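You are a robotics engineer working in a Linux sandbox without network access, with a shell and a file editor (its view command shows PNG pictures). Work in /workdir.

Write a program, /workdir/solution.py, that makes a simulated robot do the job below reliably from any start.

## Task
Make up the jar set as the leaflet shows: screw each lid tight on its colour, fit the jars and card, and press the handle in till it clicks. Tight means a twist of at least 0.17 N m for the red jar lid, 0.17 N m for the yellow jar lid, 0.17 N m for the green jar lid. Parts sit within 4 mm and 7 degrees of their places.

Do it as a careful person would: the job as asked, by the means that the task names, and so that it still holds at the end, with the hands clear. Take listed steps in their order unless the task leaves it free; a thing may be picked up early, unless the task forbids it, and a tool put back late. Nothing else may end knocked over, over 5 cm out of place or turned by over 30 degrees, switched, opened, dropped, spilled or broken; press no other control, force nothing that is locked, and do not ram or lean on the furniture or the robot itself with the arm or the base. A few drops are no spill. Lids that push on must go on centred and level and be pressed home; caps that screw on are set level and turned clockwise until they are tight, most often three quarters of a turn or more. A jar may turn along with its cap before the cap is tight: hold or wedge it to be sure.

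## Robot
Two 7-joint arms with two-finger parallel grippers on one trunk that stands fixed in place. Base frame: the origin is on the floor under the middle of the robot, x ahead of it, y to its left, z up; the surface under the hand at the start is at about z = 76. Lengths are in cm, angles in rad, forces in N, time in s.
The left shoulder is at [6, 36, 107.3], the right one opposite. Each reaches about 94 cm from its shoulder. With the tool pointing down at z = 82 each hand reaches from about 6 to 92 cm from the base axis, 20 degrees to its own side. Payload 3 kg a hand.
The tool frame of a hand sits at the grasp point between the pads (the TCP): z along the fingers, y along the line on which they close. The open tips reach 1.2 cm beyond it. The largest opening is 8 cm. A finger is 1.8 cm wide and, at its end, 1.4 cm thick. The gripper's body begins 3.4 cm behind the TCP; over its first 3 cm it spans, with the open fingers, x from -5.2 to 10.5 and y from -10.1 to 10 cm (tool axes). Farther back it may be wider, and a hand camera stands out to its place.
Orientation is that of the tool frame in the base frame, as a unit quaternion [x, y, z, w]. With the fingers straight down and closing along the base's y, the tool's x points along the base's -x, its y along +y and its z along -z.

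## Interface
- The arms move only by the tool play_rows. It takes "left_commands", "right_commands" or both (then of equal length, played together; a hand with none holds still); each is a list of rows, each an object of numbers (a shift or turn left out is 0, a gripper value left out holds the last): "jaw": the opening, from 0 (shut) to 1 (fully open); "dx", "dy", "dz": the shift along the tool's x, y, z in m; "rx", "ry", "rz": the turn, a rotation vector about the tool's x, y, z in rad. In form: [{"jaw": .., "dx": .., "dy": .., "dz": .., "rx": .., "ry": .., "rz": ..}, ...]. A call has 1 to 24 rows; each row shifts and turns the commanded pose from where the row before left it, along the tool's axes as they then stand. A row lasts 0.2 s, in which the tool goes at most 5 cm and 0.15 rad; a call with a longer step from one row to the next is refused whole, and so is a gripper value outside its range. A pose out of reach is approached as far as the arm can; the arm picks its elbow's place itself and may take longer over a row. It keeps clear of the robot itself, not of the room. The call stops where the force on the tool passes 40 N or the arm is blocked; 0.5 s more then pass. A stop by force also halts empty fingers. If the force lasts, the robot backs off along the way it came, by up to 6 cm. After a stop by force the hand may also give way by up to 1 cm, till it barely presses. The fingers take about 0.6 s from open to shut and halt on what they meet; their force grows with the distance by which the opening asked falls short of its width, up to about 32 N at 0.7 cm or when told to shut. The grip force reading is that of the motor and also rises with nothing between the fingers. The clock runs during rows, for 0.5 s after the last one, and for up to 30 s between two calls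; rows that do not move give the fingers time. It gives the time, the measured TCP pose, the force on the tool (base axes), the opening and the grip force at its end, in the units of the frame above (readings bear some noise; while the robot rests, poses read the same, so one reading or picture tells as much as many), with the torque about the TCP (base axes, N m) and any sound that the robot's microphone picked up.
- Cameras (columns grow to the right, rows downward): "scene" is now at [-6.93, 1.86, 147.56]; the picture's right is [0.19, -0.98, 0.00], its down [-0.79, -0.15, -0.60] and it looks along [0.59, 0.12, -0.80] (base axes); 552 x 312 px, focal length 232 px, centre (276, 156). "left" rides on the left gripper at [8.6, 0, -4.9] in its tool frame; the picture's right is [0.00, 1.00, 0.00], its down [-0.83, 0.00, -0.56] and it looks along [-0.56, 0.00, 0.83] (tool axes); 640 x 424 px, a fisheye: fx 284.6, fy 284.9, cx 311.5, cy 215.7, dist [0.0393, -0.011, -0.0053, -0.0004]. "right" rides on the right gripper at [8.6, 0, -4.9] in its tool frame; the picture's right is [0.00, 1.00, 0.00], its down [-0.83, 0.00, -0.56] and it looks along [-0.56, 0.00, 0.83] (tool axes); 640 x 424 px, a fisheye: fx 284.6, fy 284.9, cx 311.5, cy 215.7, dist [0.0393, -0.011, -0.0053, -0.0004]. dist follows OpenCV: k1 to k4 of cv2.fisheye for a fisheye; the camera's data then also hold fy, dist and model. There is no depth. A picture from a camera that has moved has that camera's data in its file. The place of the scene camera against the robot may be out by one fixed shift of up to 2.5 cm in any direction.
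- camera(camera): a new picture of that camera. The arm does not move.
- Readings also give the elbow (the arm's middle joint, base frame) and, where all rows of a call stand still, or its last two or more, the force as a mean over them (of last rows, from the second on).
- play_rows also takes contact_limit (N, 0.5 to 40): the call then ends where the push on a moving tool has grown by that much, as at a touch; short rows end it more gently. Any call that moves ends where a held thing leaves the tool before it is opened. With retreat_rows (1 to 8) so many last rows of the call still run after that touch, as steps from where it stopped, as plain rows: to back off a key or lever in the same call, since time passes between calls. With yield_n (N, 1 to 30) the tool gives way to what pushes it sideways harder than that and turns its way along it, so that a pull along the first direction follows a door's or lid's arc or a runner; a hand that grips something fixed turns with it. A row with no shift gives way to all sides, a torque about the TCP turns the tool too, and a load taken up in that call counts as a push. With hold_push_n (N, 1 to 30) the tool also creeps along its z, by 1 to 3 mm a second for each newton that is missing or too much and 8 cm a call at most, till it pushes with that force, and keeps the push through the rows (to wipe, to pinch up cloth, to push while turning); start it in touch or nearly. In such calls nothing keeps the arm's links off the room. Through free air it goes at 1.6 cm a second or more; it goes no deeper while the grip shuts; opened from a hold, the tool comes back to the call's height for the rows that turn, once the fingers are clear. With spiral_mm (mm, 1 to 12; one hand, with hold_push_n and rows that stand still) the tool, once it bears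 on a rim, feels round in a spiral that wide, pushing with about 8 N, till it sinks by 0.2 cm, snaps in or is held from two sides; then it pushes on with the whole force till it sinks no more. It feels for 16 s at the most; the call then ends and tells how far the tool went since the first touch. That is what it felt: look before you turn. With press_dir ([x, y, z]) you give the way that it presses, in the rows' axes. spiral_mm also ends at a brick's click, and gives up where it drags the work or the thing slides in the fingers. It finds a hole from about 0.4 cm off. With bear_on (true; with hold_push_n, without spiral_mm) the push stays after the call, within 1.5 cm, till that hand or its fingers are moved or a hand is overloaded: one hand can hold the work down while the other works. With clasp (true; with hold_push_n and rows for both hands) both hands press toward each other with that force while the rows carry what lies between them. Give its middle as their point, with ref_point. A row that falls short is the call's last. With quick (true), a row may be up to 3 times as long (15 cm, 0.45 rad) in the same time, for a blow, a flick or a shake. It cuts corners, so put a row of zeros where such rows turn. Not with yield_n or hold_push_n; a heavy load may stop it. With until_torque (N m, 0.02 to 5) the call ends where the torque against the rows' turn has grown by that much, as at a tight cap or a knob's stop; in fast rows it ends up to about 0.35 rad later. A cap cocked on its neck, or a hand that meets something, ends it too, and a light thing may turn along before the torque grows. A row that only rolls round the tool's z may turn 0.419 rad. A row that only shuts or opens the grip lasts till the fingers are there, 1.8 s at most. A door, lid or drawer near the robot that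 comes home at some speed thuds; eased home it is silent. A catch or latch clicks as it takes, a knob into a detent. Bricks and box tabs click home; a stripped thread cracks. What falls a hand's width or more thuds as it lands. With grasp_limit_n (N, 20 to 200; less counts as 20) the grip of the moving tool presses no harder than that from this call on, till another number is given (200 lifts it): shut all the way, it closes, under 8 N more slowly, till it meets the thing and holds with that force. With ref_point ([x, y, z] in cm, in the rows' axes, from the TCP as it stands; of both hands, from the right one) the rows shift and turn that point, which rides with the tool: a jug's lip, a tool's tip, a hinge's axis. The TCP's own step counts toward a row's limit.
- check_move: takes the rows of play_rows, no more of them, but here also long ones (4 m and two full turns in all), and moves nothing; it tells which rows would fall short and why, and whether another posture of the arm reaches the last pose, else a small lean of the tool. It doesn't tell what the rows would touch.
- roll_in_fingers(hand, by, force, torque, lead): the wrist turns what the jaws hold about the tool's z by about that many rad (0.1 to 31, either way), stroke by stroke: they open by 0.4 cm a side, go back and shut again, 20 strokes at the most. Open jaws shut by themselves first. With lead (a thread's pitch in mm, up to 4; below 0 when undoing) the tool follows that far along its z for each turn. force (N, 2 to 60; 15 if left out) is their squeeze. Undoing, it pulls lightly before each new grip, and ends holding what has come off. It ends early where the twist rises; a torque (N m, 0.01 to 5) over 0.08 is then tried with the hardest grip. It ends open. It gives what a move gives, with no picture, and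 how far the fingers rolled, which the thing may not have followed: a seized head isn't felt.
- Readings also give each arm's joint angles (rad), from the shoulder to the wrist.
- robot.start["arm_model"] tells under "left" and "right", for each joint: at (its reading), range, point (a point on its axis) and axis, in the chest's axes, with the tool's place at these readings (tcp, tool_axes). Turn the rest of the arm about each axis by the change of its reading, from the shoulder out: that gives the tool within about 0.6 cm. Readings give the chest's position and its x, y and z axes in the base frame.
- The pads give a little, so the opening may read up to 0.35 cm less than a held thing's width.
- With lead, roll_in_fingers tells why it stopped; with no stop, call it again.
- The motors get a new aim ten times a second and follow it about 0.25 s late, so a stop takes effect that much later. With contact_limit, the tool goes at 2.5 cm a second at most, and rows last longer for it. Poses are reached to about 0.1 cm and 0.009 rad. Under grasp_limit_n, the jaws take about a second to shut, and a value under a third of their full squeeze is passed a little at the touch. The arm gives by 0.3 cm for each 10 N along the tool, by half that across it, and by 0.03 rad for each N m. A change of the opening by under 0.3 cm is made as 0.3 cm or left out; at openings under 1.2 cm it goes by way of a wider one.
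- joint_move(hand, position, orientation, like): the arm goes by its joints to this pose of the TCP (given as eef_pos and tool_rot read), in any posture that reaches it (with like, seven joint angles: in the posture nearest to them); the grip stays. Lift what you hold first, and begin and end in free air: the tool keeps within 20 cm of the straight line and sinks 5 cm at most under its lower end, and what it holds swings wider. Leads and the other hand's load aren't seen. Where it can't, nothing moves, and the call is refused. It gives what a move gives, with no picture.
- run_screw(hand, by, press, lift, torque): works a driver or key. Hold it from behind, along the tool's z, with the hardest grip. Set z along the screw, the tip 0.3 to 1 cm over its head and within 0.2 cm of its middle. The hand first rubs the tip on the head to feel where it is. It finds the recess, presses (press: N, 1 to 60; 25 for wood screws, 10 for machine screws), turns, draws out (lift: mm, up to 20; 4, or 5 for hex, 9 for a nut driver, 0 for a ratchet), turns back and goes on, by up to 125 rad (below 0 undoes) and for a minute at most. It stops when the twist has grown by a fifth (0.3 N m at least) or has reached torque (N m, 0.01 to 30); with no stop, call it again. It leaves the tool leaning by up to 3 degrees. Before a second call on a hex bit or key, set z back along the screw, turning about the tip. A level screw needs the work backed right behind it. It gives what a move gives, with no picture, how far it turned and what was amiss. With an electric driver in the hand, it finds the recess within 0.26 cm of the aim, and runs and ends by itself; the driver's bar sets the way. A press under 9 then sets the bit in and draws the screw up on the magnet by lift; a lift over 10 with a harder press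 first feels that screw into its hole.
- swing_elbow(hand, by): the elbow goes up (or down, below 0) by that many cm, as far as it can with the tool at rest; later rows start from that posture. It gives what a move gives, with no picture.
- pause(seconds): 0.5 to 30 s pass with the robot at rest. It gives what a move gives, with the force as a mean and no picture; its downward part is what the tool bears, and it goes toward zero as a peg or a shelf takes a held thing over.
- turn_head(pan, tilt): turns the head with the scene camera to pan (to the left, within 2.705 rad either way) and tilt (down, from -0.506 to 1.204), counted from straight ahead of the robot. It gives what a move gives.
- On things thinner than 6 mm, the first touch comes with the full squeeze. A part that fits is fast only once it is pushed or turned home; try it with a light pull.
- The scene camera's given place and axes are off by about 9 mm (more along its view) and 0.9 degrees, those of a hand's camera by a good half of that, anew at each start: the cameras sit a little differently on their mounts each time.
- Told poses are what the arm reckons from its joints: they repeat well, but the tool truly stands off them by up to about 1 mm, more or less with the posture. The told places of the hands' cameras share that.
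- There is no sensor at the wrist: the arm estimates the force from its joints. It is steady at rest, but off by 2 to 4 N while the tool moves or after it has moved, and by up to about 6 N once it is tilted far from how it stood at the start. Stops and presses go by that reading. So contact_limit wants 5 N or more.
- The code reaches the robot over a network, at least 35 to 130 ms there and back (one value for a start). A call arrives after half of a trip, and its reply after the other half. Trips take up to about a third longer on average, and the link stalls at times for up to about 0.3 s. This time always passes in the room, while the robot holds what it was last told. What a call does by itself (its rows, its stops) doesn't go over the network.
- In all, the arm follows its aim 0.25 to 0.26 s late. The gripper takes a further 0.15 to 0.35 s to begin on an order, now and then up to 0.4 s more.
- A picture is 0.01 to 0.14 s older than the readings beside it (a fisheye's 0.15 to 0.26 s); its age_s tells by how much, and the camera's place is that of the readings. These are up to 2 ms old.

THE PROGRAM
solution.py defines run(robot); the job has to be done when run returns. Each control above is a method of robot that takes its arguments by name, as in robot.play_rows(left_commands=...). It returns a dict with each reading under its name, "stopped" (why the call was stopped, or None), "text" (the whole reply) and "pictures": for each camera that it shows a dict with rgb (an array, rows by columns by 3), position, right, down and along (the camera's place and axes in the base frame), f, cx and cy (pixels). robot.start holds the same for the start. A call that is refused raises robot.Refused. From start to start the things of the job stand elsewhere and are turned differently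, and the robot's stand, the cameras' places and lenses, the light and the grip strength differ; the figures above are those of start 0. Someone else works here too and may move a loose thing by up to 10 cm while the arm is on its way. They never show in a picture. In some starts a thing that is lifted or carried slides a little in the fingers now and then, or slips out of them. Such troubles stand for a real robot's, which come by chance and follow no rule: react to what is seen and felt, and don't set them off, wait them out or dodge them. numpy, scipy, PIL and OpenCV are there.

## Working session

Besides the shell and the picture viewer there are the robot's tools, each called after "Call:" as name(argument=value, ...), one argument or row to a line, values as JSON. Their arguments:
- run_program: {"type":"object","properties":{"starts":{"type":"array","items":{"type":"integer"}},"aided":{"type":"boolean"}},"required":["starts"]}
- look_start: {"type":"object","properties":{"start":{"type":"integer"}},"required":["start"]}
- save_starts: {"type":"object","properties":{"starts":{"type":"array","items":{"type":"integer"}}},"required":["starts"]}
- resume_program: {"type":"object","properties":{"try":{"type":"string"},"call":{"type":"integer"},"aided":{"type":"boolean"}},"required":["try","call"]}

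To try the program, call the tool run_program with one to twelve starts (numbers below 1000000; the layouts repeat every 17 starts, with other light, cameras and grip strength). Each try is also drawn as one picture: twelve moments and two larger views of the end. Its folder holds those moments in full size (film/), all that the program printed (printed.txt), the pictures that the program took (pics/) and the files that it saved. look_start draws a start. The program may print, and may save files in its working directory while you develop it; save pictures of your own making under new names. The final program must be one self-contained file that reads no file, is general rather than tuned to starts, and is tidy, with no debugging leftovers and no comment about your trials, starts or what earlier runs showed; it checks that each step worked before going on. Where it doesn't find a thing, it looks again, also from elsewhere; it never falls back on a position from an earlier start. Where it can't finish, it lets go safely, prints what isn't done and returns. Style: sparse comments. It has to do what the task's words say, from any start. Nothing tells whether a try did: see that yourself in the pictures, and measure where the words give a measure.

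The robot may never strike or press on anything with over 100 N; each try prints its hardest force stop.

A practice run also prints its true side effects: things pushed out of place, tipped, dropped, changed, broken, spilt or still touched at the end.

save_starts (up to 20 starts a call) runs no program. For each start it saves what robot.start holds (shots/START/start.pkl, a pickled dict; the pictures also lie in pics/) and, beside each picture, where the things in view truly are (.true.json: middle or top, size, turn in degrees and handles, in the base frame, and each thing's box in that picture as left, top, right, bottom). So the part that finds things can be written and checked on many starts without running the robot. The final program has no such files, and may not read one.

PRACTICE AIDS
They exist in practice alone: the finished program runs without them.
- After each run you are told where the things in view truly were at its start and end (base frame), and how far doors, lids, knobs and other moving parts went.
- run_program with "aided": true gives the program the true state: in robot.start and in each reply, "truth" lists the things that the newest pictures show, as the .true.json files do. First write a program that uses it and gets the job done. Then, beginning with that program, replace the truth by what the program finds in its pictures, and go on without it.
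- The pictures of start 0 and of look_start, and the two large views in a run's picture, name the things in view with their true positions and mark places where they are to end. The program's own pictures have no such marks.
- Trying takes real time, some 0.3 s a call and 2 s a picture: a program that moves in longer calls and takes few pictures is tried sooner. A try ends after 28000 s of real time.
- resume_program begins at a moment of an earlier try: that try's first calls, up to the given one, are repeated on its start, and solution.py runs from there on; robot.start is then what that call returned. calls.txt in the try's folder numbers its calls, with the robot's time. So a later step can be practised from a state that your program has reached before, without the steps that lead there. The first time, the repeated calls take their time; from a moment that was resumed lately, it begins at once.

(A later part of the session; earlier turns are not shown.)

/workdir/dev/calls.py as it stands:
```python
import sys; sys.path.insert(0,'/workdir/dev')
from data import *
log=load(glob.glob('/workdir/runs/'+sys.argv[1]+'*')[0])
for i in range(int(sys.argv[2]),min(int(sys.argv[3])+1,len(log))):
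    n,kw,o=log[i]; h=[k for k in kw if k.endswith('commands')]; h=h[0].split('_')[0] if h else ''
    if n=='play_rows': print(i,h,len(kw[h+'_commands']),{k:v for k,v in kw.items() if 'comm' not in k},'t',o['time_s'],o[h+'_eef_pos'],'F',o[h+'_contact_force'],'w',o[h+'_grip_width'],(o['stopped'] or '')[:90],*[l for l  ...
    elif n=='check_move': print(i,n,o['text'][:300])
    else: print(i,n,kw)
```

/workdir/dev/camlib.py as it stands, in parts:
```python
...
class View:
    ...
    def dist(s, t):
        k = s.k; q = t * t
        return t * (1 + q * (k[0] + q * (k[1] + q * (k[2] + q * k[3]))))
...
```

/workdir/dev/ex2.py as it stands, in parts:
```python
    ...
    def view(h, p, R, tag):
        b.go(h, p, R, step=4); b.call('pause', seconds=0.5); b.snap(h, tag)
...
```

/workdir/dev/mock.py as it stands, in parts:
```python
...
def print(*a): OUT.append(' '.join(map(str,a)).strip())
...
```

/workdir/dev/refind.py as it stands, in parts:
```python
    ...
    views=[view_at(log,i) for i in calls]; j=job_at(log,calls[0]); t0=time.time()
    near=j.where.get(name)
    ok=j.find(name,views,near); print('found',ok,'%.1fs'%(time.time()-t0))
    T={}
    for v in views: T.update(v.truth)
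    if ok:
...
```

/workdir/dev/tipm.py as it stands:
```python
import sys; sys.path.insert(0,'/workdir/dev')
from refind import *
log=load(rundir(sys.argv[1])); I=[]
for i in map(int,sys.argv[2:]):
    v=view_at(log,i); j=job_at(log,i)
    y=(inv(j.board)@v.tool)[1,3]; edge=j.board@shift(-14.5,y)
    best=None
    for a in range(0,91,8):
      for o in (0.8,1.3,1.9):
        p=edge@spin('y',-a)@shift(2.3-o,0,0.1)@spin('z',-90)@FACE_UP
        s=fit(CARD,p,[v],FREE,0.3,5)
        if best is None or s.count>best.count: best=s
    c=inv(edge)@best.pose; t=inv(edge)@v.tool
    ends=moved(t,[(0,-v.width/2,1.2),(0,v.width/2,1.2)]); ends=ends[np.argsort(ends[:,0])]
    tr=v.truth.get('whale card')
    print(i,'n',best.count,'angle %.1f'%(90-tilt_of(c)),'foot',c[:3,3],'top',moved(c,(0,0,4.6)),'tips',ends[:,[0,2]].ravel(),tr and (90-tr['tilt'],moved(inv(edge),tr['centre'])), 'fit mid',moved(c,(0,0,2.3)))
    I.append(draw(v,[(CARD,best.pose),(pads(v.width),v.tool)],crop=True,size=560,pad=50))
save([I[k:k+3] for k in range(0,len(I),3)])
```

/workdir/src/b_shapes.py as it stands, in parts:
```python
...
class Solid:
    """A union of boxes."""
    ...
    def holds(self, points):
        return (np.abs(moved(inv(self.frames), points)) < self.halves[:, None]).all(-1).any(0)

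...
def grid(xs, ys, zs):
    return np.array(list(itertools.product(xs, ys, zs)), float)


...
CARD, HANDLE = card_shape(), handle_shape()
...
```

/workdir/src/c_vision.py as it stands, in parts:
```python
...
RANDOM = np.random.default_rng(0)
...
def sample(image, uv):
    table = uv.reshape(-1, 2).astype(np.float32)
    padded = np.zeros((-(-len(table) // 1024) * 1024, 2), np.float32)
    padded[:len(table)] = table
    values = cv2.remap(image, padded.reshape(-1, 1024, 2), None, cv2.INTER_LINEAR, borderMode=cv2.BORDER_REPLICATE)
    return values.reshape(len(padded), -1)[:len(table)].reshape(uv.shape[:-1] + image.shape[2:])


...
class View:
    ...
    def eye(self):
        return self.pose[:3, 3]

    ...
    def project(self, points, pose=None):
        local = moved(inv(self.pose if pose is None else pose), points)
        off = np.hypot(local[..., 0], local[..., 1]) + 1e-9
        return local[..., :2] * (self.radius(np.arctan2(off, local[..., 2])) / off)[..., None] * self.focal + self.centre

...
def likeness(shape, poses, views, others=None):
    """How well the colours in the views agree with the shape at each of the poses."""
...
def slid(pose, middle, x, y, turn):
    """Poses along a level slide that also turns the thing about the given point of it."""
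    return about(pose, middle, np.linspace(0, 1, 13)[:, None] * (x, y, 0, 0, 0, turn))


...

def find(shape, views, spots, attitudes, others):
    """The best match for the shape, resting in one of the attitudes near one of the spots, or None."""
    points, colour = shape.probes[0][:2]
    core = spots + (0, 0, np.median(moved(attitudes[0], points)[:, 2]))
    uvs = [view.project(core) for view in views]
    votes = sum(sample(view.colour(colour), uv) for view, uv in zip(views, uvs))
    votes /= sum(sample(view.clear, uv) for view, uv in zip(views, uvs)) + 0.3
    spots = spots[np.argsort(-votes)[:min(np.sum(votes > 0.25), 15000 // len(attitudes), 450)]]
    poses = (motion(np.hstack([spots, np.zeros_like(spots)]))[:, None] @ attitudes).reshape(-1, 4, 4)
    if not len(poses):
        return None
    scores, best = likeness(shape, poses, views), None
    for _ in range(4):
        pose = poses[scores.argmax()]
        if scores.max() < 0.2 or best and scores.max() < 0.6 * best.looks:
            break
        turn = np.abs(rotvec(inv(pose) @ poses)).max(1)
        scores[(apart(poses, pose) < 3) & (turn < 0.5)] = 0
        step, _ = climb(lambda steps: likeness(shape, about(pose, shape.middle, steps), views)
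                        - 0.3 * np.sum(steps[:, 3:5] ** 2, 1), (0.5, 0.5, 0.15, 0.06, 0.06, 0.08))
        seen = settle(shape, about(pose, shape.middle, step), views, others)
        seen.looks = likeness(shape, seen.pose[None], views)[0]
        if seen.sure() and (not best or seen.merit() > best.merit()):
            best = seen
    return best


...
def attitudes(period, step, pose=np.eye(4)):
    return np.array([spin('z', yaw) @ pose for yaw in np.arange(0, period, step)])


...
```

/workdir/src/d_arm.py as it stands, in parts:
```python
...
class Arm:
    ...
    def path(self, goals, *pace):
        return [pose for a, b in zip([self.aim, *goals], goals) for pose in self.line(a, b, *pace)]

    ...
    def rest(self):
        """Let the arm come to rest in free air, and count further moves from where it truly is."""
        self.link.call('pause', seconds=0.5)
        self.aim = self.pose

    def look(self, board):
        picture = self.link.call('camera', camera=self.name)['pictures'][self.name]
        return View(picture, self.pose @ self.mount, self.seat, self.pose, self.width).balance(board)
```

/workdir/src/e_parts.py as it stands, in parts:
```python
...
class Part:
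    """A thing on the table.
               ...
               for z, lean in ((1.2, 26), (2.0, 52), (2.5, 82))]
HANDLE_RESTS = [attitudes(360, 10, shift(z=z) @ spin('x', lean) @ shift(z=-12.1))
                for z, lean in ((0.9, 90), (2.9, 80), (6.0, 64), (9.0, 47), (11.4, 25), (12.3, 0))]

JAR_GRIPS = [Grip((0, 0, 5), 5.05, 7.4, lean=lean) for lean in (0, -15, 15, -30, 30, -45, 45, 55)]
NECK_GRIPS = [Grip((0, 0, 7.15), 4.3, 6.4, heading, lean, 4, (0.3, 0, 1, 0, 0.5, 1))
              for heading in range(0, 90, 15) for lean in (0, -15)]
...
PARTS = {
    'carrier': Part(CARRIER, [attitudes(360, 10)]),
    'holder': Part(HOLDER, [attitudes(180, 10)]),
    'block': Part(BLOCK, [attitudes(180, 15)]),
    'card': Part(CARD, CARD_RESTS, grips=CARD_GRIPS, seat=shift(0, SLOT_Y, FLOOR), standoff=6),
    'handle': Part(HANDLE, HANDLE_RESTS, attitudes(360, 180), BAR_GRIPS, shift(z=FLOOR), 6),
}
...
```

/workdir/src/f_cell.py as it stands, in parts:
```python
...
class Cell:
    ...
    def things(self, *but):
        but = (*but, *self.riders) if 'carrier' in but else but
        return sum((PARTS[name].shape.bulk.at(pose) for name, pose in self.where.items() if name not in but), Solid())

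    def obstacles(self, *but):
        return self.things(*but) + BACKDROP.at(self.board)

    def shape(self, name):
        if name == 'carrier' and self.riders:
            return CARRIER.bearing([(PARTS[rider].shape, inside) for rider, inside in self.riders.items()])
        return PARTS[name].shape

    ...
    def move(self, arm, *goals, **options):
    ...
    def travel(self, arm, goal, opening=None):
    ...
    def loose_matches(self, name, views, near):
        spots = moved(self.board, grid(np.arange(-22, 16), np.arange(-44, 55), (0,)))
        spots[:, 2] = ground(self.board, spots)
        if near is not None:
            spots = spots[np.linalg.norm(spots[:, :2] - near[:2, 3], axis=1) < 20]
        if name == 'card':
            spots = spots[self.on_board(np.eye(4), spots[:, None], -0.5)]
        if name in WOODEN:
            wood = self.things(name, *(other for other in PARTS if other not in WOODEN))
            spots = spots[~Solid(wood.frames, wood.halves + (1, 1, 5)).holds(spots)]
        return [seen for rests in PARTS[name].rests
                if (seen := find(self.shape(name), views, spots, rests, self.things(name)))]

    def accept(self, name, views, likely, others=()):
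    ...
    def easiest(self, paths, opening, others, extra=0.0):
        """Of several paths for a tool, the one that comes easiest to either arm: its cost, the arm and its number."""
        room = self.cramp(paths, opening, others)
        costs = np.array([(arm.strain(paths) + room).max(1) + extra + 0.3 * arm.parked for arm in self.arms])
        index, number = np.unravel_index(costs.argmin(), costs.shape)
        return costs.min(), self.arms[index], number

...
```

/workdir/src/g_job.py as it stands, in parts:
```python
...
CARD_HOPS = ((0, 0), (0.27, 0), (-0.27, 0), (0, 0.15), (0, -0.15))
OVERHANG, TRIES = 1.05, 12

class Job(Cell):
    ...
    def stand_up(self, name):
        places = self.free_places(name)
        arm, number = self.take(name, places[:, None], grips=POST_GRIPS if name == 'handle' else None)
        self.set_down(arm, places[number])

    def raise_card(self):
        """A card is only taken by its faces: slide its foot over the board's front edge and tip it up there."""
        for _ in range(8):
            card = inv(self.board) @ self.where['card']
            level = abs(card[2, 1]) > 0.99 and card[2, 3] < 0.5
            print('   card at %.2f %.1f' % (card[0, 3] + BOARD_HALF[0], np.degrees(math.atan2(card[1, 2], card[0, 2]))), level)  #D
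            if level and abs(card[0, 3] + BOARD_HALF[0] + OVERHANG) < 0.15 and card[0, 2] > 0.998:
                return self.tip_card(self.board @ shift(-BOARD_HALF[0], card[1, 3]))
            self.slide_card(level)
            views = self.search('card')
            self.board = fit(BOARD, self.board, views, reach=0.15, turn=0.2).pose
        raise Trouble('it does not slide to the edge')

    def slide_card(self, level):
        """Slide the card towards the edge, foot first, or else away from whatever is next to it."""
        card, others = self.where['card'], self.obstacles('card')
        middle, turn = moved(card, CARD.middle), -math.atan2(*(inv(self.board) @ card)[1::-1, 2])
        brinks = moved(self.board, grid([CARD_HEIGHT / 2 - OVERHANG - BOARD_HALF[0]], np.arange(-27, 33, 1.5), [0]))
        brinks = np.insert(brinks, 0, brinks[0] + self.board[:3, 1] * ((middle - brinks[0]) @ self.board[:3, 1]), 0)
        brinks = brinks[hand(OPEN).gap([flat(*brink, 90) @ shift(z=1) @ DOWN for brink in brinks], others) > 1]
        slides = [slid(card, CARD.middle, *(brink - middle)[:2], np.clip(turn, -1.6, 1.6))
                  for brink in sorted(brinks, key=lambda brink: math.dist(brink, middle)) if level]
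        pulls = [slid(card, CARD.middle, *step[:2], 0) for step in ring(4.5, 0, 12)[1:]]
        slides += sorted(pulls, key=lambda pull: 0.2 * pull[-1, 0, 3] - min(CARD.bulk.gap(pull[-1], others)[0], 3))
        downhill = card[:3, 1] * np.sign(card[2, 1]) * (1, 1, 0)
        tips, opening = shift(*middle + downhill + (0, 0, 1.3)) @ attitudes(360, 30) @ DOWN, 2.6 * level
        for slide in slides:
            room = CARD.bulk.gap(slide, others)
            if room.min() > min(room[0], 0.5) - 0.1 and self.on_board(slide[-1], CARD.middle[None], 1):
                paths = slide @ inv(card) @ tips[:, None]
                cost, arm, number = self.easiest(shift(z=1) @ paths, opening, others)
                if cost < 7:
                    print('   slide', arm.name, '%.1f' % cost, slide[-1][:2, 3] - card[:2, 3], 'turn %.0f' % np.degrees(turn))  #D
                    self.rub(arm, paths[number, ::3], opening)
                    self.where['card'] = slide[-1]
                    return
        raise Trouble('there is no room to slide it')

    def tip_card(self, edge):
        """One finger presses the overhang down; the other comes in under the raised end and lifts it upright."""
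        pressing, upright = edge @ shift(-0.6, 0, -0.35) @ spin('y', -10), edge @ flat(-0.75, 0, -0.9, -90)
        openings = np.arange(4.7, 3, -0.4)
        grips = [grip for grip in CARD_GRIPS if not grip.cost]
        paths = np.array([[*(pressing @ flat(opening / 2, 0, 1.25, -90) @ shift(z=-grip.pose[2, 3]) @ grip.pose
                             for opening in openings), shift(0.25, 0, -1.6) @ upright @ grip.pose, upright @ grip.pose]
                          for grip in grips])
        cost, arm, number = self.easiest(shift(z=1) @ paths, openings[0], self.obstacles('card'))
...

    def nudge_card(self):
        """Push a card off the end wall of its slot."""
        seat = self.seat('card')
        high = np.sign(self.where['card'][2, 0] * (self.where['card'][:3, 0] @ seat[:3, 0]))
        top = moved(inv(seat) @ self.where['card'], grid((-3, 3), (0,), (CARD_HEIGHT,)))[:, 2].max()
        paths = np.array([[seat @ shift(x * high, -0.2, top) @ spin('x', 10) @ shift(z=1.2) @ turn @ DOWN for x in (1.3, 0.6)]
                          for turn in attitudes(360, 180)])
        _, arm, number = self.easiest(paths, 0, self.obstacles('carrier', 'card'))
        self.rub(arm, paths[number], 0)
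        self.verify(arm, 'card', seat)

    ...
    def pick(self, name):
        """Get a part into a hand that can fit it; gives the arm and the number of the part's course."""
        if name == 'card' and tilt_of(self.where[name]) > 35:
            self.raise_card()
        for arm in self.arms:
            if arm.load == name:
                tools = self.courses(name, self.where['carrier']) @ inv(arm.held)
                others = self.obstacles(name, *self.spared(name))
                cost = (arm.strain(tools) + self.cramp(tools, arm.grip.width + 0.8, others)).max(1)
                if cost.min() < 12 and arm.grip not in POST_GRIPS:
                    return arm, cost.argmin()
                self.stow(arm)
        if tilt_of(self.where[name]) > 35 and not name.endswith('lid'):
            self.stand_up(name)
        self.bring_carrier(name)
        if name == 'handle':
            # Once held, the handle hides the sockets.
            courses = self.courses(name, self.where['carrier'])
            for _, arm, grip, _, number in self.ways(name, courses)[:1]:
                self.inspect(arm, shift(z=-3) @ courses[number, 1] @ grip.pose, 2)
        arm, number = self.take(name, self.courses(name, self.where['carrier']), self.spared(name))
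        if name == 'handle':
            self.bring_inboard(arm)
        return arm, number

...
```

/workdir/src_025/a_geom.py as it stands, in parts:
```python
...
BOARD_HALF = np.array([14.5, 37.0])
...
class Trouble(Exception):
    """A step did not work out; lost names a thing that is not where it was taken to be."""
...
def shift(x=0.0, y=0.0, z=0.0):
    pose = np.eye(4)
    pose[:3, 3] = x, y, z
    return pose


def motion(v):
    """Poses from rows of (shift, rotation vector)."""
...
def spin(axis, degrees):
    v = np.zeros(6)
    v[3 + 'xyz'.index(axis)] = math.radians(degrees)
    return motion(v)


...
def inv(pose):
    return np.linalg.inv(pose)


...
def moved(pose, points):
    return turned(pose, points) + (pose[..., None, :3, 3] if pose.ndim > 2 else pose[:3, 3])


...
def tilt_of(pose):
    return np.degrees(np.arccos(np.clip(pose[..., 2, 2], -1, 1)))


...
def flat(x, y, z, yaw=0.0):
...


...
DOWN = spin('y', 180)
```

View /workdir/tmp/a.png

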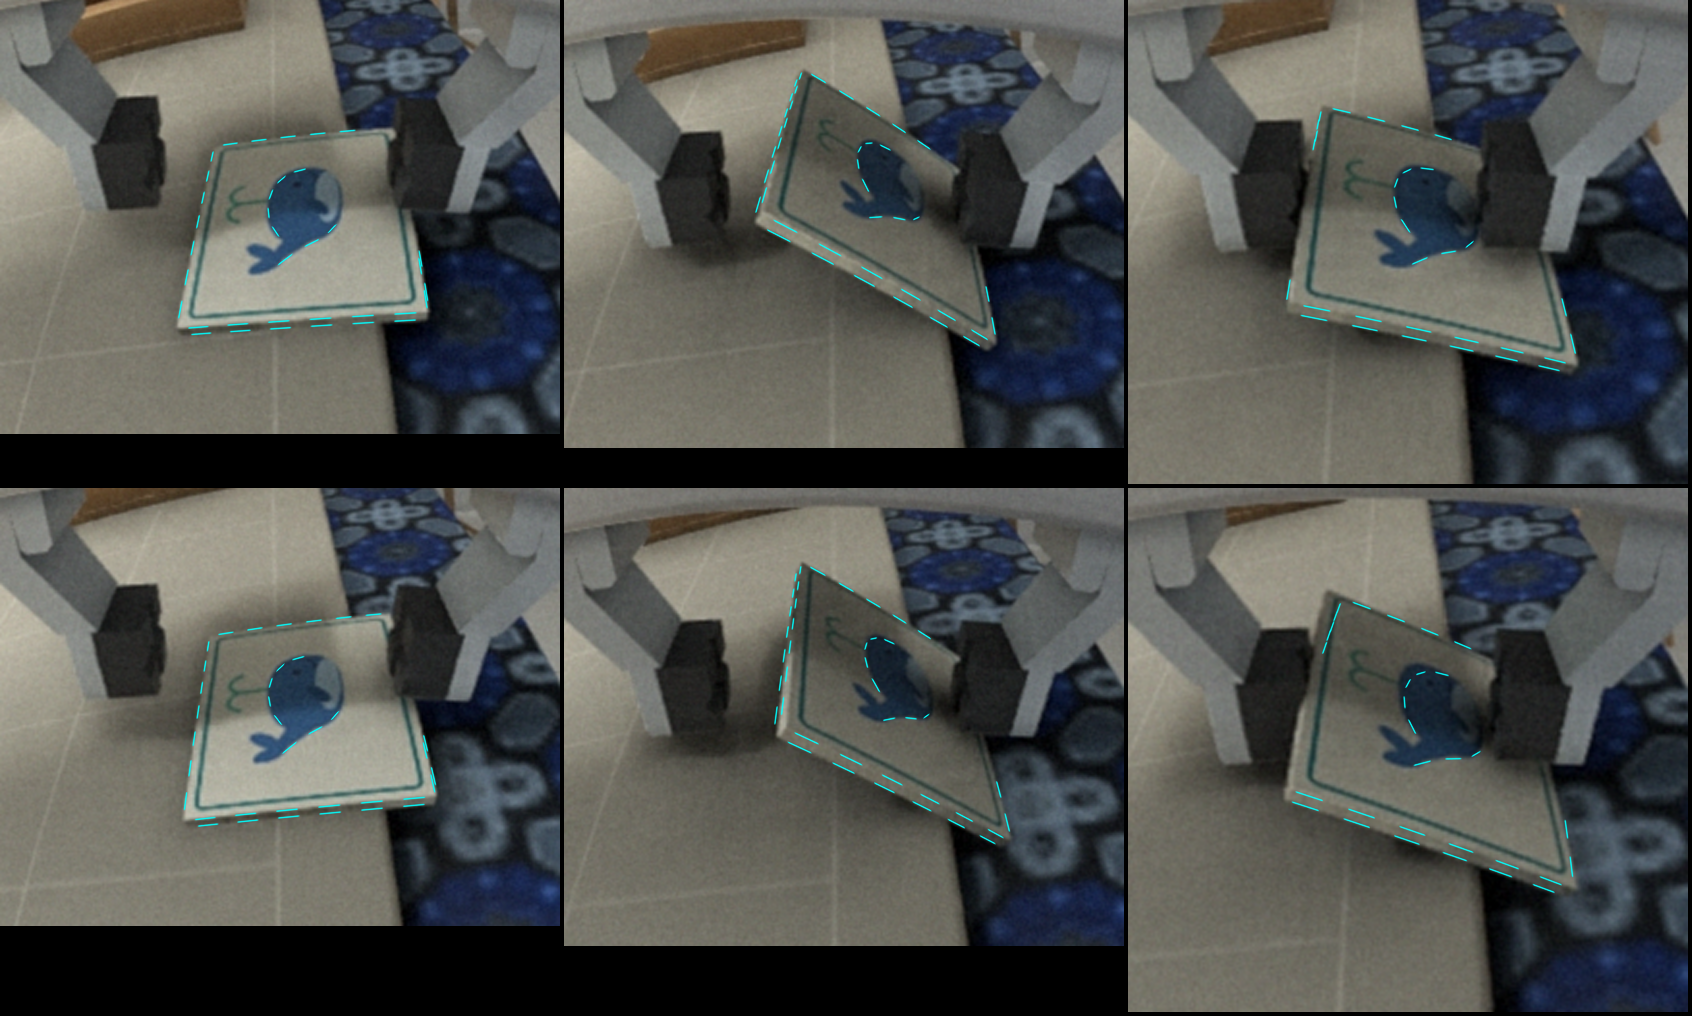

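```bash
cd /workdir && python dev/tipm.py 026_start0 450 452 454 502 504 506 677 679 681; python dev/calls.py 026_start0 503 505;  python dev/calls.py 026_start0 678 680; python dev/tipm.py 027_start115 144 215 >/dev/null
```

```text
450 n 35 angle -0.2 foot [-0.83  0.28  0.35] top [3.77 0.27 0.33] tips [-1.38  0.55 -1.38  0.55] (0, array([1.36, 0.3 , 0.1 ])) fit mid [1.47 0.27 0.34]
452 n 28 angle 13.5 foot [-1.3  -0.13 -0.01] top [3.16 0.2  1.06] tips [-1.54 -0.18 -1.54 -0.18] (47, array([0.56, 0.36, 0.9 ])) fit mid [0.93 0.04 0.52]
454 n 29 angle 14.3 foot [-1.09 -0.32  0.1 ] top [ 3.37 -0.29  1.23] tips [-1.55 -0.19 -1.55 -0.19] (47, array([0.56, 0.36, 0.9 ])) fit mid [ 1.14 -0.31  0.66]
502 n 34 angle -0.3 foot [-0.96  0.21  0.35] top [3.64 0.25 0.32] tips [-1.53  0.49 -1.53  0.49] (0, array([1.24, 0.29, 0.1 ])) fit mid [1.34 0.23 0.33]
504 n 23 angle 17.6 foot [-1.8  -0.12 -0.57] top [2.58 0.15 0.83] tips [-1.44 -0.35 -1.44 -0.35] (63, array([0.44, 0.16, 1.2 ])) fit mid [0.39 0.02 0.13]
506 n 21 angle 30.1 foot [-0.72  0.06 -0.2 ] top [ 3.26 -0.01  2.11] tips [-1.22 -0.41 -1.22 -0.41] (80, array([0.04, 0.21, 1.4 ])) fit mid [1.27 0.02 0.96]
677 n 32 angle -0.3 foot [-1.54  0.21 -0.05] top [ 3.06  0.26 -0.07] tips [-1.43  0.47 -1.43  0.47] (0, array([1.31, 0.26, 0.1 ])) fit mid [ 0.76  0.23 -0.06]
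679 n 26 angle 78.2 foot [-0.    0.06 -1.15] top [0.81 0.54 3.36] tips [-1.42 -0.45 -1.42 -0.45] (68, array([0.31, 0.28, 1.3 ])) fit mid [0.4  0.3  1.11]
681 n 21 angle 29.9 foot [-1.18  0.09 -0.44] top [2.8  0.15 1.85] tips [-1.26 -0.47 -1.26 -0.47] (80, array([0.01, 0.21, 1.4 ])) fit mid [0.81 0.12 0.7 ]
503 left 15 {'contact_limit': 9} t 961.4 [34.57, -13.67, 77.74] F [-0.7, -0.7, 1.5] w 0.0 
504 camera {'camera': 'left'}
505 left 17 {'contact_limit': 6} t 964.8 [34.79, -13.71, 77.68] F [-2.1, 0.2, 1.8] w 0.0 stopped in row 13 (left hand): the force on the tool changed by as much as was asked; the 
678 left 15 {'contact_limit': 9} t 1288.2 [34.62, -14.08, 77.64] F [0.4, -0.2, 2.0] w 0.0 
679 camera {'camera': 'left'}
680 left 17 {'contact_limit': 6} t 1291.5 [34.78, -14.11, 77.62] F [-0.4, -0.3, 1.1] w 0.0 stopped in row 13 (left hand): the force on the tool changed by as much as was asked; the 
```

```bash
cd /workdir && python - <<'EOF'
s=open('src/g_job.py').read()
a=s.index("    def tip_card(self, edge):"); b=s.index("    def nudge_card(self):")
new='''    def lever_card(self, edge, overhang):
        """Press the overhang down and in with the side of the fingers, until the card stands against the board."""
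        out = 0.35 - overhang
        corners = [shift(x - 0.9, 0, z + 1.3) for x, z in ((out, 3), (out, 0.5), (out + 0.05, -0.33), (-0.35, -0.28), (0.2, -0.5))]
        paths = edge @ np.array(corners) @ attitudes(360, 180)[:, None] @ DOWN
        cost, arm, number = self.easiest(shift(z=1) @ paths, 0, self.obstacles('card'))
        if cost > 9:
            raise Trouble('there is no room to lever it up')
        above, touch, *path = paths[number]
        self.travel(arm, above, 0)
        self.move(arm, touch, step=1)
        arm.look(self.board)  #D
        self.move(arm, *path, step=0.1, contact_limit=9)
        print('   lever', (inv(edge) @ arm.pose)[:3, 3], (inv(edge) @ path[-1])[:3, 3])  #D
        arm.look(self.board)  #D
        self.move(arm, shift(*-0.5 * edge[:3, 0]) @ arm.aim, step=0.05)
        arm.look(self.board)  #D
        self.move(arm, shift(z=6) @ arm.aim, step=1)
        arm.rest()
        self.where['card'] = edge @ flat(-0.15, 0, -0.9, -90) @ spin('x', -3)

'''
s=s[:a]+new+s[b:]
s=s.replace('''            if level and abs(card[0, 3] + BOARD_HALF[0] + OVERHANG) < 0.15 and card[0, 2] > 0.998:
                return self.tip_card(self.board @ shift(-BOARD_HALF[0], card[1, 3]))
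''','''            overhang = -BOARD_HALF[0] - card[0, 3]
            if level and abs(overhang - OVERHANG) < 0.2 and card[0, 2] > 0.998:
                return self.lever_card(self.board @ shift(-BOARD_HALF[0], card[1, 3]), overhang)
''')
s=s.replace("        for _ in range(8):\n            card = inv","        for _ in range(10):\n            card = inv")
s=s.replace('''        slides = [slid(card, CARD.middle, *(brink - middle)[:2], np.clip(turn, -1.6, 1.6))
                  for brink in sorted(brinks, key=lambda brink: math.dist(brink, middle)) if level]
''','''        steps = [np.append(way[:2], np.clip(turn, -1.6, 1.6)) for way in sorted(brinks - middle, key=np.linalg.norm)]
        slides = [slid(card, CARD.middle, *step + np.clip(step, -RUB_LAG, RUB_LAG)) for step in steps if level]
''')
s=s.replace("OVERHANG, TRIES = 1.05, 12","OVERHANG, RUB_LAG = 1.05, np.array([0.18, 0.18, 0.1])\nTRIES = 12")
s=s.replace('''        if name == 'card' and tilt_of(self.where[name]) > 35:
            self.raise_card()
        for arm in self.arms:''','''        for arm in self.arms:''')
s=s.replace("            self.stand_up(name)\n","            self.raise_card() if name == 'card' else self.stand_up(name)\n")
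open('src/g_job.py','w').write(s)
EOF
for a in "026_start0 816 820" "026_start12 855 859" "027_start115 386 390"; do set -- $a; python dev/show.py $1 2 0.8 $2 $3; cp tmp/a.png tmp/h_$1.png; done; python - <<'EOF'
import cv2,numpy as np
cv2.imwrite('/workdir/tmp/a.png',np.vstack([cv2.imread(f'/workdir/tmp/h_{r}.png') for r in ('026_start0','026_start12','027_start115')]))
EOF
grep "refound handle" runs/02[67]*/debug.txt
```

```text
runs/026_start0/debug.txt:[820]    refound handle was (-3.88 -6.36 -3.70 -89.7 -13.5)
runs/026_start12/debug.txt:[859]    refound handle was (-0.19 0.10 0.10 1.1 0.2)
runs/027_start115/debug.txt:[390]    refound handle was (8.64 -25.89 -3.26 -9.4 3.5)
```

View /workdir/tmp/a.png

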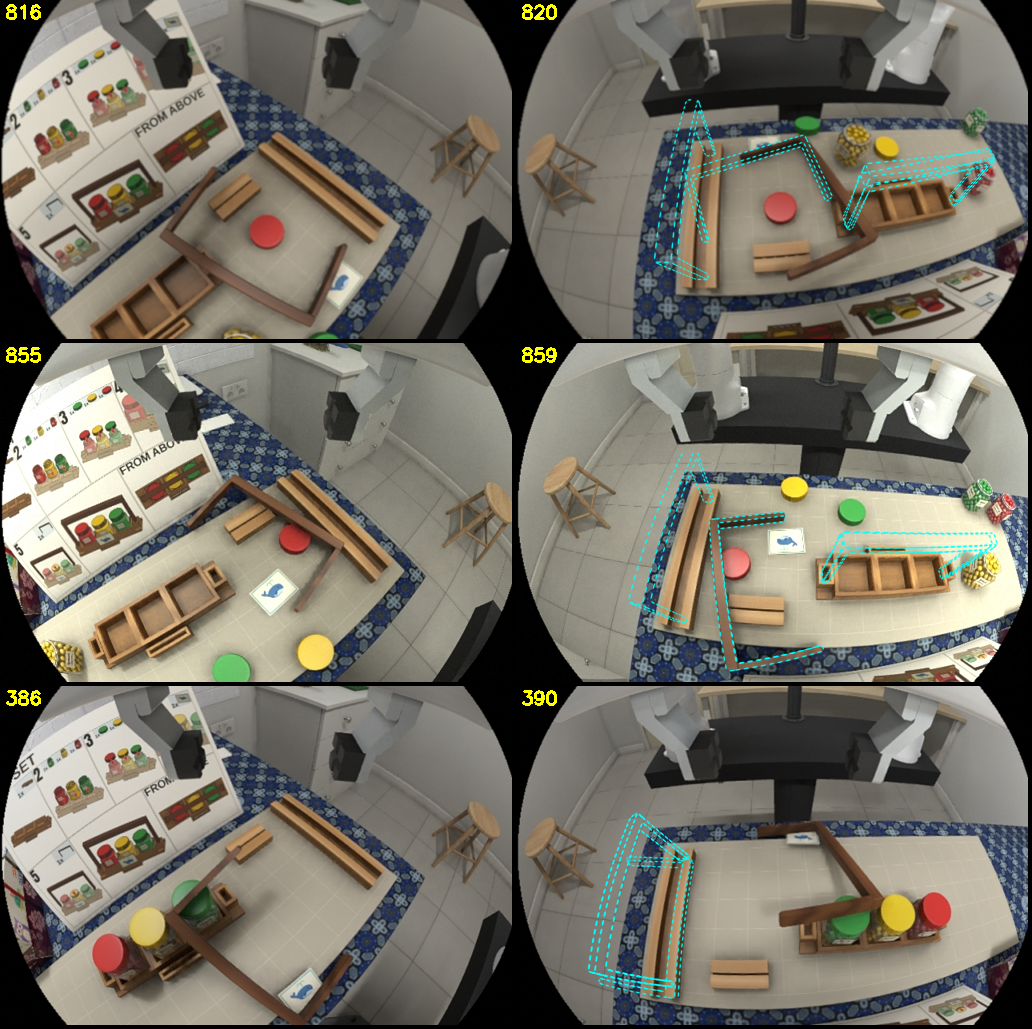

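```bash
cd /workdir && grep -h -A40 "slipped" runs/02[2-5]*/debug.txt | grep "slipped" | sed 's/^\[[0-9]*\] //' | sort | uniq -c; for d in runs/02[2-5]*; do grep -H "slipped" $d/debug.txt; done | sed 's/runs.//; s/.debug.txt//'; ls -d runs/02[2-5]* | wc -l; grep -n -A3 "handle: it slipped" runs/025_start124/debug.txt | head; python dev/calls.py 025_start124 $(grep "way handle" runs/025_start124/debug.txt | head -1 | sed 's/\[\([0-9]*\)\].*/\1/') 470 | head -24
```

```text
      1 card: it slipped from the fingers
      4 green jar: it slipped from the fingers
      2 handle: it slipped from the fingers
      5 red jar: it slipped from the fingers
      2 red lid: it slipped from the fingers
      7 yellow jar: it slipped from the fingers
022_start14:[76] yellow jar: it slipped from the fingers
022_start14:[95] yellow jar: it slipped from the fingers
023_start0:[61] yellow jar: it slipped from the fingers
023_start0:[115] green jar: it slipped from the fingers
023_start5:[75] red jar: it slipped from the fingers
023_start5:[97] red jar: it slipped from the fingers
023_start5:[163] green jar: it slipped from the fingers
024_start106:[39] red jar: it slipped from the fingers
024_start106:[83] yellow jar: it slipped from the fingers
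024_start106:[127] green jar: it slipped from the fingers
024_start107:[460] red lid: it slipped from the fingers
024_start110:[83] green jar: it slipped from the fingers
025_start113:[541] card: it slipped from the fingers
025_start114:[39] red jar: it slipped from the fingers
025_start114:[80] yellow jar: it slipped from the fingers
025_start118:[62] yellow jar: it slipped from the fingers
025_start119:[105] red lid: it slipped from the fingers
025_start119:[536] handle: it slipped from the fingers
025_start122:[39] red jar: it slipped from the fingers
025_start124:[79] yellow jar: it slipped from the fingers
025_start124:[516] handle: it slipped from the fingers
24
295:[516] handle: it slipped from the fingers
296-[525]    confirm handle was (-14.50 42.40 82.90 -75.0 -90.0) fit (-14.42 42.52 82.90 -75.1 -90.0) sh 0.41 n 123 lk 0.30
297-[525]    confirm handle was (-18.93 72.08 83.20 -68.1 -90.0) fit (-18.69 72.07 83.12 -68.0 -89.1) sh 0.22 n 42 lk 0.11
298-[525]    confirm handle was (-18.93 72.08 83.80 -68.1 -90.0) fit (-18.73 71.73 83.98 -65.5 -85.2) sh 0.27 n 56 lk 0.09
```

```bash
cd /workdir && python dev/calls.py 025_start124 508 517; python dev/calls.py 025_start119 522 540 | cut -c1-200; grep -v "screw\|confirm" runs/025_start119/debug.txt | sed -n '/way handle/,$p' | head -30 | cut -c1-140
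```

```text
508 pause {'seconds': 0.5}
509 camera {'camera': 'right'}
510 right 16 {} t 746.2 [70.36, -16.53, 95.5] F [-0.7, -0.7, -1.0] w 4.56 
511 pause {'seconds': 0.5}
512 camera {'camera': 'right'}
513 right 2 {} t 748.7 [70.99, -16.59, 93.6] F [-0.3, -1.3, -1.7] w 4.56 
514 right 4 {'contact_limit': 9} t 750.9 [71.65, -16.52, 89.64] F [0.0, -0.8, -0.9] w 4.56 
515 right 1 {} t 752.6 [71.64, -16.52, 89.64] F [0.2, -0.9, -1.0] w 1.77 
516 right 11 {} t 753.9 [71.46, -15.6, 98.68] F [0.8, -1.6, -1.3] w 0.0 stopped in row 4 (right hand): the held thing left the tool; the commanded pose is now the heard: thud
517 right 10 {} t 756.4 [68.71, -12.47, 106.04] F [-0.2, -0.8, -2.4] w 0.0  heard: thud, thud
522 camera {'camera': 'right'}
523 right 8 {} t 744.1 [63.67, 7.96, 93.98] F [-0.4, -2.2, 0.1] w 2.99 
524 pause {'seconds': 0.5}
525 camera {'camera': 'right'}
526 check_move every row is in reach
527 right 15 {} t 749.3 [51.37, -33.7, 99.42] F [-0.3, -0.6, 0.3] w 2.99 
528 pause {'seconds': 0.5}
529 camera {'camera': 'right'}
530 right 15 {} t 754.5 [51.43, -24.65, 95.66] F [-0.2, -1.7, 1.2] w 4.6 
531 pause {'seconds': 0.5}
532 camera {'camera': 'right'}
533 right 2 {} t 756.8 [51.45, -24.62, 93.58] F [0.2, -0.9, -0.2] w 4.6 
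534 right 4 {'contact_limit': 9} t 759.0 [51.41, -24.53, 89.6] F [0.1, -0.6, -0.1] w 4.6 
535 right 1 {} t 760.7 [51.41, -24.54, 89.6] F [0.0, -0.7, 0.3] w 1.79 
536 right 17 {} t 761.9 [51.47, -24.67, 98.16] F [-0.6, -0.8, 0.3] w 0.0 stopped in row 3 (right hand): the held thing left the tool; the commanded pose is now the
537 right 10 {} t 764.5 [35.98, -46.09, 108.01] F [0.0, -0.2, 0.5] w 0.0 
538 pause {'seconds': 0.5}
539 joint_move {'hand': 'right', 'position': [36.0, -46.0, 108.0], 'orientation': [0.0, 1.0, 0.0, 6.123233995736766e-17], 'like': [0.176, -0.152, 0.089, 2.19, 0.014, 1.101, 0.257]}
540 pause {'seconds': 0.5}
[440]    way handle right 1.0 grip 0 twist -59 3
[452]    refit red jar was (0.08 0.08 0.05 -0.3 0.0) fit (0.08 0.11 0.05 -0.3 0.0) sh 0.00 n 0 lk 0.00
[452]    refit yellow jar was (0.11 0.02 0.05 0.0 0.0) fit (0.26 0.00 0.05 -0.4 0.0) sh 0.50 n 6 lk 0.00
[452]    refit green jar was (0.09 0.04 0.05 -0.6 0.0) fit (0.11 0.09 0.05 0.0 0.0) sh 1.00 n 8 lk 0.00
[452]    refit red lid was (0.09 0.14 0.05 0.0 0.0) fit (0.10 0.15 0.05 0.0 0.0) sh 0.96 n 23 lk 0.00
[452]    refit yellow lid was (0.11 0.06 0.05 0.0 0.0) fit (0.10 0.07 0.05 0.0 0.0) sh 1.00 n 24 lk 0.00
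[452]    refit green lid was (0.13 0.09 0.05 0.0 0.0) fit (0.13 0.09 0.05 0.0 0.0) sh 1.00 n 24 lk 0.00
[452]    refit card was (0.11 0.15 -0.00 0.3 0.1) fit (0.09 0.14 -0.00 0.3 0.1) sh 0.00 n 0 lk 0.00
[452]    load handle was (0.02 -0.04 -0.02 0.2 0.2) fit (0.02 -0.09 -0.12 0.2 0.4) sh 1.00 n 21 lk 0.00
[455]    load handle was (-0.02 -0.05 -0.02 0.1 0.1) fit (-0.02 -0.11 -0.12 0.1 0.6) sh 1.00 n 21 lk 0.00
[455] handle: the carrier is not where it was seen
[458]    refit red jar was (0.09 0.06 0.05 -0.4 0.0) fit (0.09 0.09 0.05 -0.4 0.0) sh 0.00 n 0 lk 0.00
[458]    refit yellow jar was (0.11 0.00 0.05 -0.1 0.0) fit (0.23 -0.03 0.05 0.2 0.0) sh 0.36 n 4 lk 0.00
[458]    refit green jar was (0.07 0.02 0.05 -0.7 0.0) fit (0.09 0.07 0.05 -0.1 0.0) sh 1.00 n 7 lk 0.00
[458]    refit red lid was (0.11 0.13 0.05 0.0 0.0) fit (0.10 0.13 0.05 0.0 0.0) sh 1.00 n 24 lk 0.00
[458]    refit yellow lid was (0.10 0.04 0.05 0.0 0.0) fit (0.10 0.05 0.05 0.0 0.0) sh 1.00 n 24 lk 0.00
[458]    refit green lid was (0.11 0.07 0.05 0.0 0.0) fit (0.10 0.07 0.05 0.0 0.0) sh 1.00 n 24 lk 0.00
[458]    refit card was (0.10 0.14 -0.00 0.2 0.1) fit (0.08 0.13 -0.00 0.2 0.1) sh 0.00 n 0 lk 0.00
[458]    load handle was (0.03 0.03 -0.00 -0.4 0.2) fit (0.03 -0.02 -0.09 -0.4 0.6) sh 1.00 n 21 lk 0.00
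[461]    load handle was (-0.00 -0.02 0.02 0.2 0.1) fit (-0.00 -0.08 -0.08 0.2 0.6) sh 0.95 n 20 lk 0.00
[461] handle: the carrier is not where it was seen
[464]    refit red jar was (0.10 0.04 0.05 -0.5 0.0) fit (0.10 0.08 0.05 -0.5 0.0) sh 0.00 n 0 lk 0.00
[464]    refit yellow jar was (0.10 -0.01 0.05 -0.2 0.0) fit (0.24 -0.01 0.05 -0.4 0.0) sh 0.50 n 6 lk 0.00
[464]    refit green jar was (0.06 0.00 0.05 -0.8 0.0) fit (0.06 0.04 0.05 -0.6 0.0) sh 1.00 n 9 lk 0.00
[464]    refit red lid was (0.11 0.12 0.05 0.0 0.0) fit (0.09 0.12 0.05 0.0 0.0) sh 1.00 n 24 lk 0.00
[464]    refit yellow lid was (0.09 0.04 0.05 0.0 0.0) fit (0.09 0.04 0.05 0.0 0.0) sh 1.00 n 24 lk 0.00
[464]    refit green lid was (0.08 0.05 0.05 0.0 0.0) fit (0.08 0.06 0.05 0.0 0.0) sh 1.00 n 24 lk 0.00
[464]    refit card was (0.10 0.13 -0.00 0.1 0.1) fit (0.08 0.12 -0.00 0.1 0.1) sh 0.00 n 0 lk 0.00
[464]    load handle was (0.01 0.02 0.00 0.2 0.1) fit (0.01 -0.01 -0.08 0.2 0.3) sh 1.00 n 21 lk 0.00
[467]    load handle was (0.02 -0.02 -0.01 0.2 0.1) fit (0.02 -0.09 -0.12 0.2 0.8) sh 0.95 n 20 lk 0.00
```

```bash
cd /workdir && python - <<'EOF'
s=open('src/c_vision.py').read()
a=s.index("def find(shape, views, spots"); b=s.index("    scores, best = likeness(shape, poses, views), None")
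new='''def showing(colour, points, views):
    """The share of the views in which each point has the colour."""
    uvs = [view.project(points) for view in views]
    votes = sum(sample(view.colour(colour), uv) for view, uv in zip(views, uvs))
    return votes / (sum(sample(view.clear, uv) for view, uv in zip(views, uvs)) + 0.3)


def resting_poses(shape, views, spots, attitudes):
    """The shape in each of the attitudes, at the spots that show its colour."""
    points, colour = shape.probes[0][:2]
    votes = showing(colour, spots + (0, 0, np.median(moved(attitudes[0], points)[:, 2])), views)
    spots = spots[np.argsort(-votes)[:min(np.sum(votes > 0.25), 15000 // len(attitudes), 450)]]
    return (motion(np.hstack([spots, np.zeros_like(spots)]))[:, None] @ attitudes).reshape(-1, 4, 4)


def handle_poses(views, spots, others):
    """A fallen handle may lie any way: guess from triples of wooden points, two for its bar and one for a post."""
    points = (spots[:, None] + grid((0, 0.5), (0, 0.5), np.arange(0.8, 14, 0.7))).reshape(-1, 3)
    points = points[showing('wood', points, views) > 0.8]
    points = points[~Solid(others.frames, others.halves + 0.6).holds(points)]
    if not len(points):
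        return np.zeros((0, 4, 4))
    a, b, c = RANDOM.choice(points, (3, 60000))
    length = np.linalg.norm(b - a, axis=1, keepdims=True)
    along = (b - a) / np.maximum(length, 1)
    ahead = np.sum((c - a) * along, 1, keepdims=True)
    up = a + ahead * along - c
    drop = np.linalg.norm(up, axis=1, keepdims=True)
    up /= np.maximum(drop, 1)
    poses = np.tile(np.eye(4), (len(a), 1, 1))
    poses[:, :3] = np.stack([along, np.cross(up, along), up, a + (ahead - 11.05) * along - 12.1 * up], -1)
    return poses[((length > 7) & (length < ahead + 1) & (ahead < 23) & (drop > 4) & (drop < 12.5))[:, 0]][:15000]


def find(shape, views, poses, others):
    """The best match for the shape near one of the poses, or None."""
    if not len(poses):
        return None
'''
s=s[:a]+new+s[b:]
open('src/c_vision.py','w').write(s)

s=open('src/f_cell.py').read()
s=s.replace('''        return [seen for rests in PARTS[name].rests
                if (seen := find(self.shape(name), views, spots, rests, self.things(name)))]
''','''        shape = self.shape(name)
        guesses = [resting_poses(shape, views, spots, rests) for rests in PARTS[name].rests]
        if name == 'handle':
            guesses.append(handle_poses(views, spots, self.obstacles(name)))
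        return [seen for poses in guesses if (seen := find(shape, views, poses, self.things(name)))]
''')
s=s.replace("near[:2, 3], axis=1) < 20]","near[:2, 3], axis=1) < (30 if name == 'handle' else 20)]")
open('src/f_cell.py','w').write(s)

s=open('src/e_parts.py').read()
a=s.index("HANDLE_RESTS = "); b=s.index("\nJAR_GRIPS")
s=s[:a]+s[b:]
s=s.replace("Part(HANDLE, HANDLE_RESTS,","Part(HANDLE, [],")
open('src/e_parts.py','w').write(s)
EOF
python dev/calls.py 026_start0 808 820 | grep camera | tr '\n' ' '; python dev/calls.py 026_start12 846 860 | grep camera| tr '\n' ' '; python dev/calls.py 027_start115 378 391 | grep camera| tr '\n' ' '; python dev/calls.py 025_start119 536 560 | grep camera| tr '\n' ' '
```

```text
813 camera {'camera': 'right'} 816 camera {'camera': 'right'} 820 camera {'camera': 'right'} 852 camera {'camera': 'right'} 855 camera {'camera': 'right'} 859 camera {'camera': 'right'} 383 camera {'camera': 'right'} 386 camera {'camera': 'right'} 390 camera {'camera': 'right'} 543 camera {'camera': 'right'} 546 camera {'camera': 'right'} 550 camera {'camera': 'right'} 553 camera {'camera': 'right'} 556 camera {'camera': 'right'} 560 camera {'camera': 'right'} 
```

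```bash
cd /workdir && python - <<'EOF'
s=open('dev/refind.py').read()
s=s.replace("""    near=j.where.get(name)
""","""    near=j.where.get(name)
    if sys.argv[1].startswith('027'):
        j.where['carrier']=flat(63.8,5.9,78.4,-93)@shift(0,.91,-1.5); j.where['holder']=flat(61.6,-26.6,76.9); near=flat(55,-10,80)
""")
open('dev/refind.py','w').write(s)
EOF
i=0; for a in "026_start0 handle 813 816 820" "026_start12 handle 852 855 859" "027_start115 handle 383 386 390" "025_start119 handle 543 546 550"; do python dev/refind.py $a | grep -v "^ \[\|^\[\["; cp tmp/a.png tmp/h$i.png; i=$((i+1)); done; python - <<'EOF'
import cv2,numpy as np
I=[cv2.imread(f'/workdir/tmp/h{r}.png') for r in range(4)]
w=max(i.shape[1] for i in I)
cv2.imwrite('/workdir/tmp/a.png',cv2.resize(np.vstack([np.pad(i,((0,0),(0,w-i.shape[1]),(0,0))) for i in I]),None,fx=.7,fy=.7))
EOF
```

```text
   confirm handle 0.43/117/0.20 tilt 0.0
   confirm handle 0.35/92/0.27 tilt 1.3
   confirm handle 0.39/106/0.30 tilt 3.9
found True 1.0s
[51.0, -9.7, 80.2] 16.0 90 [  0.1   -0.2    0.08 -10.13  -0.61]
   confirm handle 0.36/117/0.19 tilt 0.0
   confirm handle 0.43/131/0.25 tilt 0.3
   confirm handle 0.45/144/0.16 tilt 0.9
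found True 1.0s
[60.4, -17.3, 78.8] 15.0 82 [ -6.15  -8.96  -1.    17.75 -45.58]
   confirm handle 0.34/98/0.09 tilt 0.0
   confirm handle 0.38/120/0.13 tilt 9.1
   confirm handle 0.37/123/0.12 tilt 11.4
found True 1.0s
[54.1, -4.7, 82.0] 9.0 93 [  0.05  -0.1    0.12 -25.67   1.24]
   confirm handle 0.78/247/0.86 tilt 0.0
   confirm handle 0.38/86/0.12 tilt 0.9
   confirm handle 0.34/77/0.11 tilt 1.2
found True 1.1s
[52.6, -24.5, 83.8] 0.0 0 [0.06 0.02 0.   0.02 0.  ]
```

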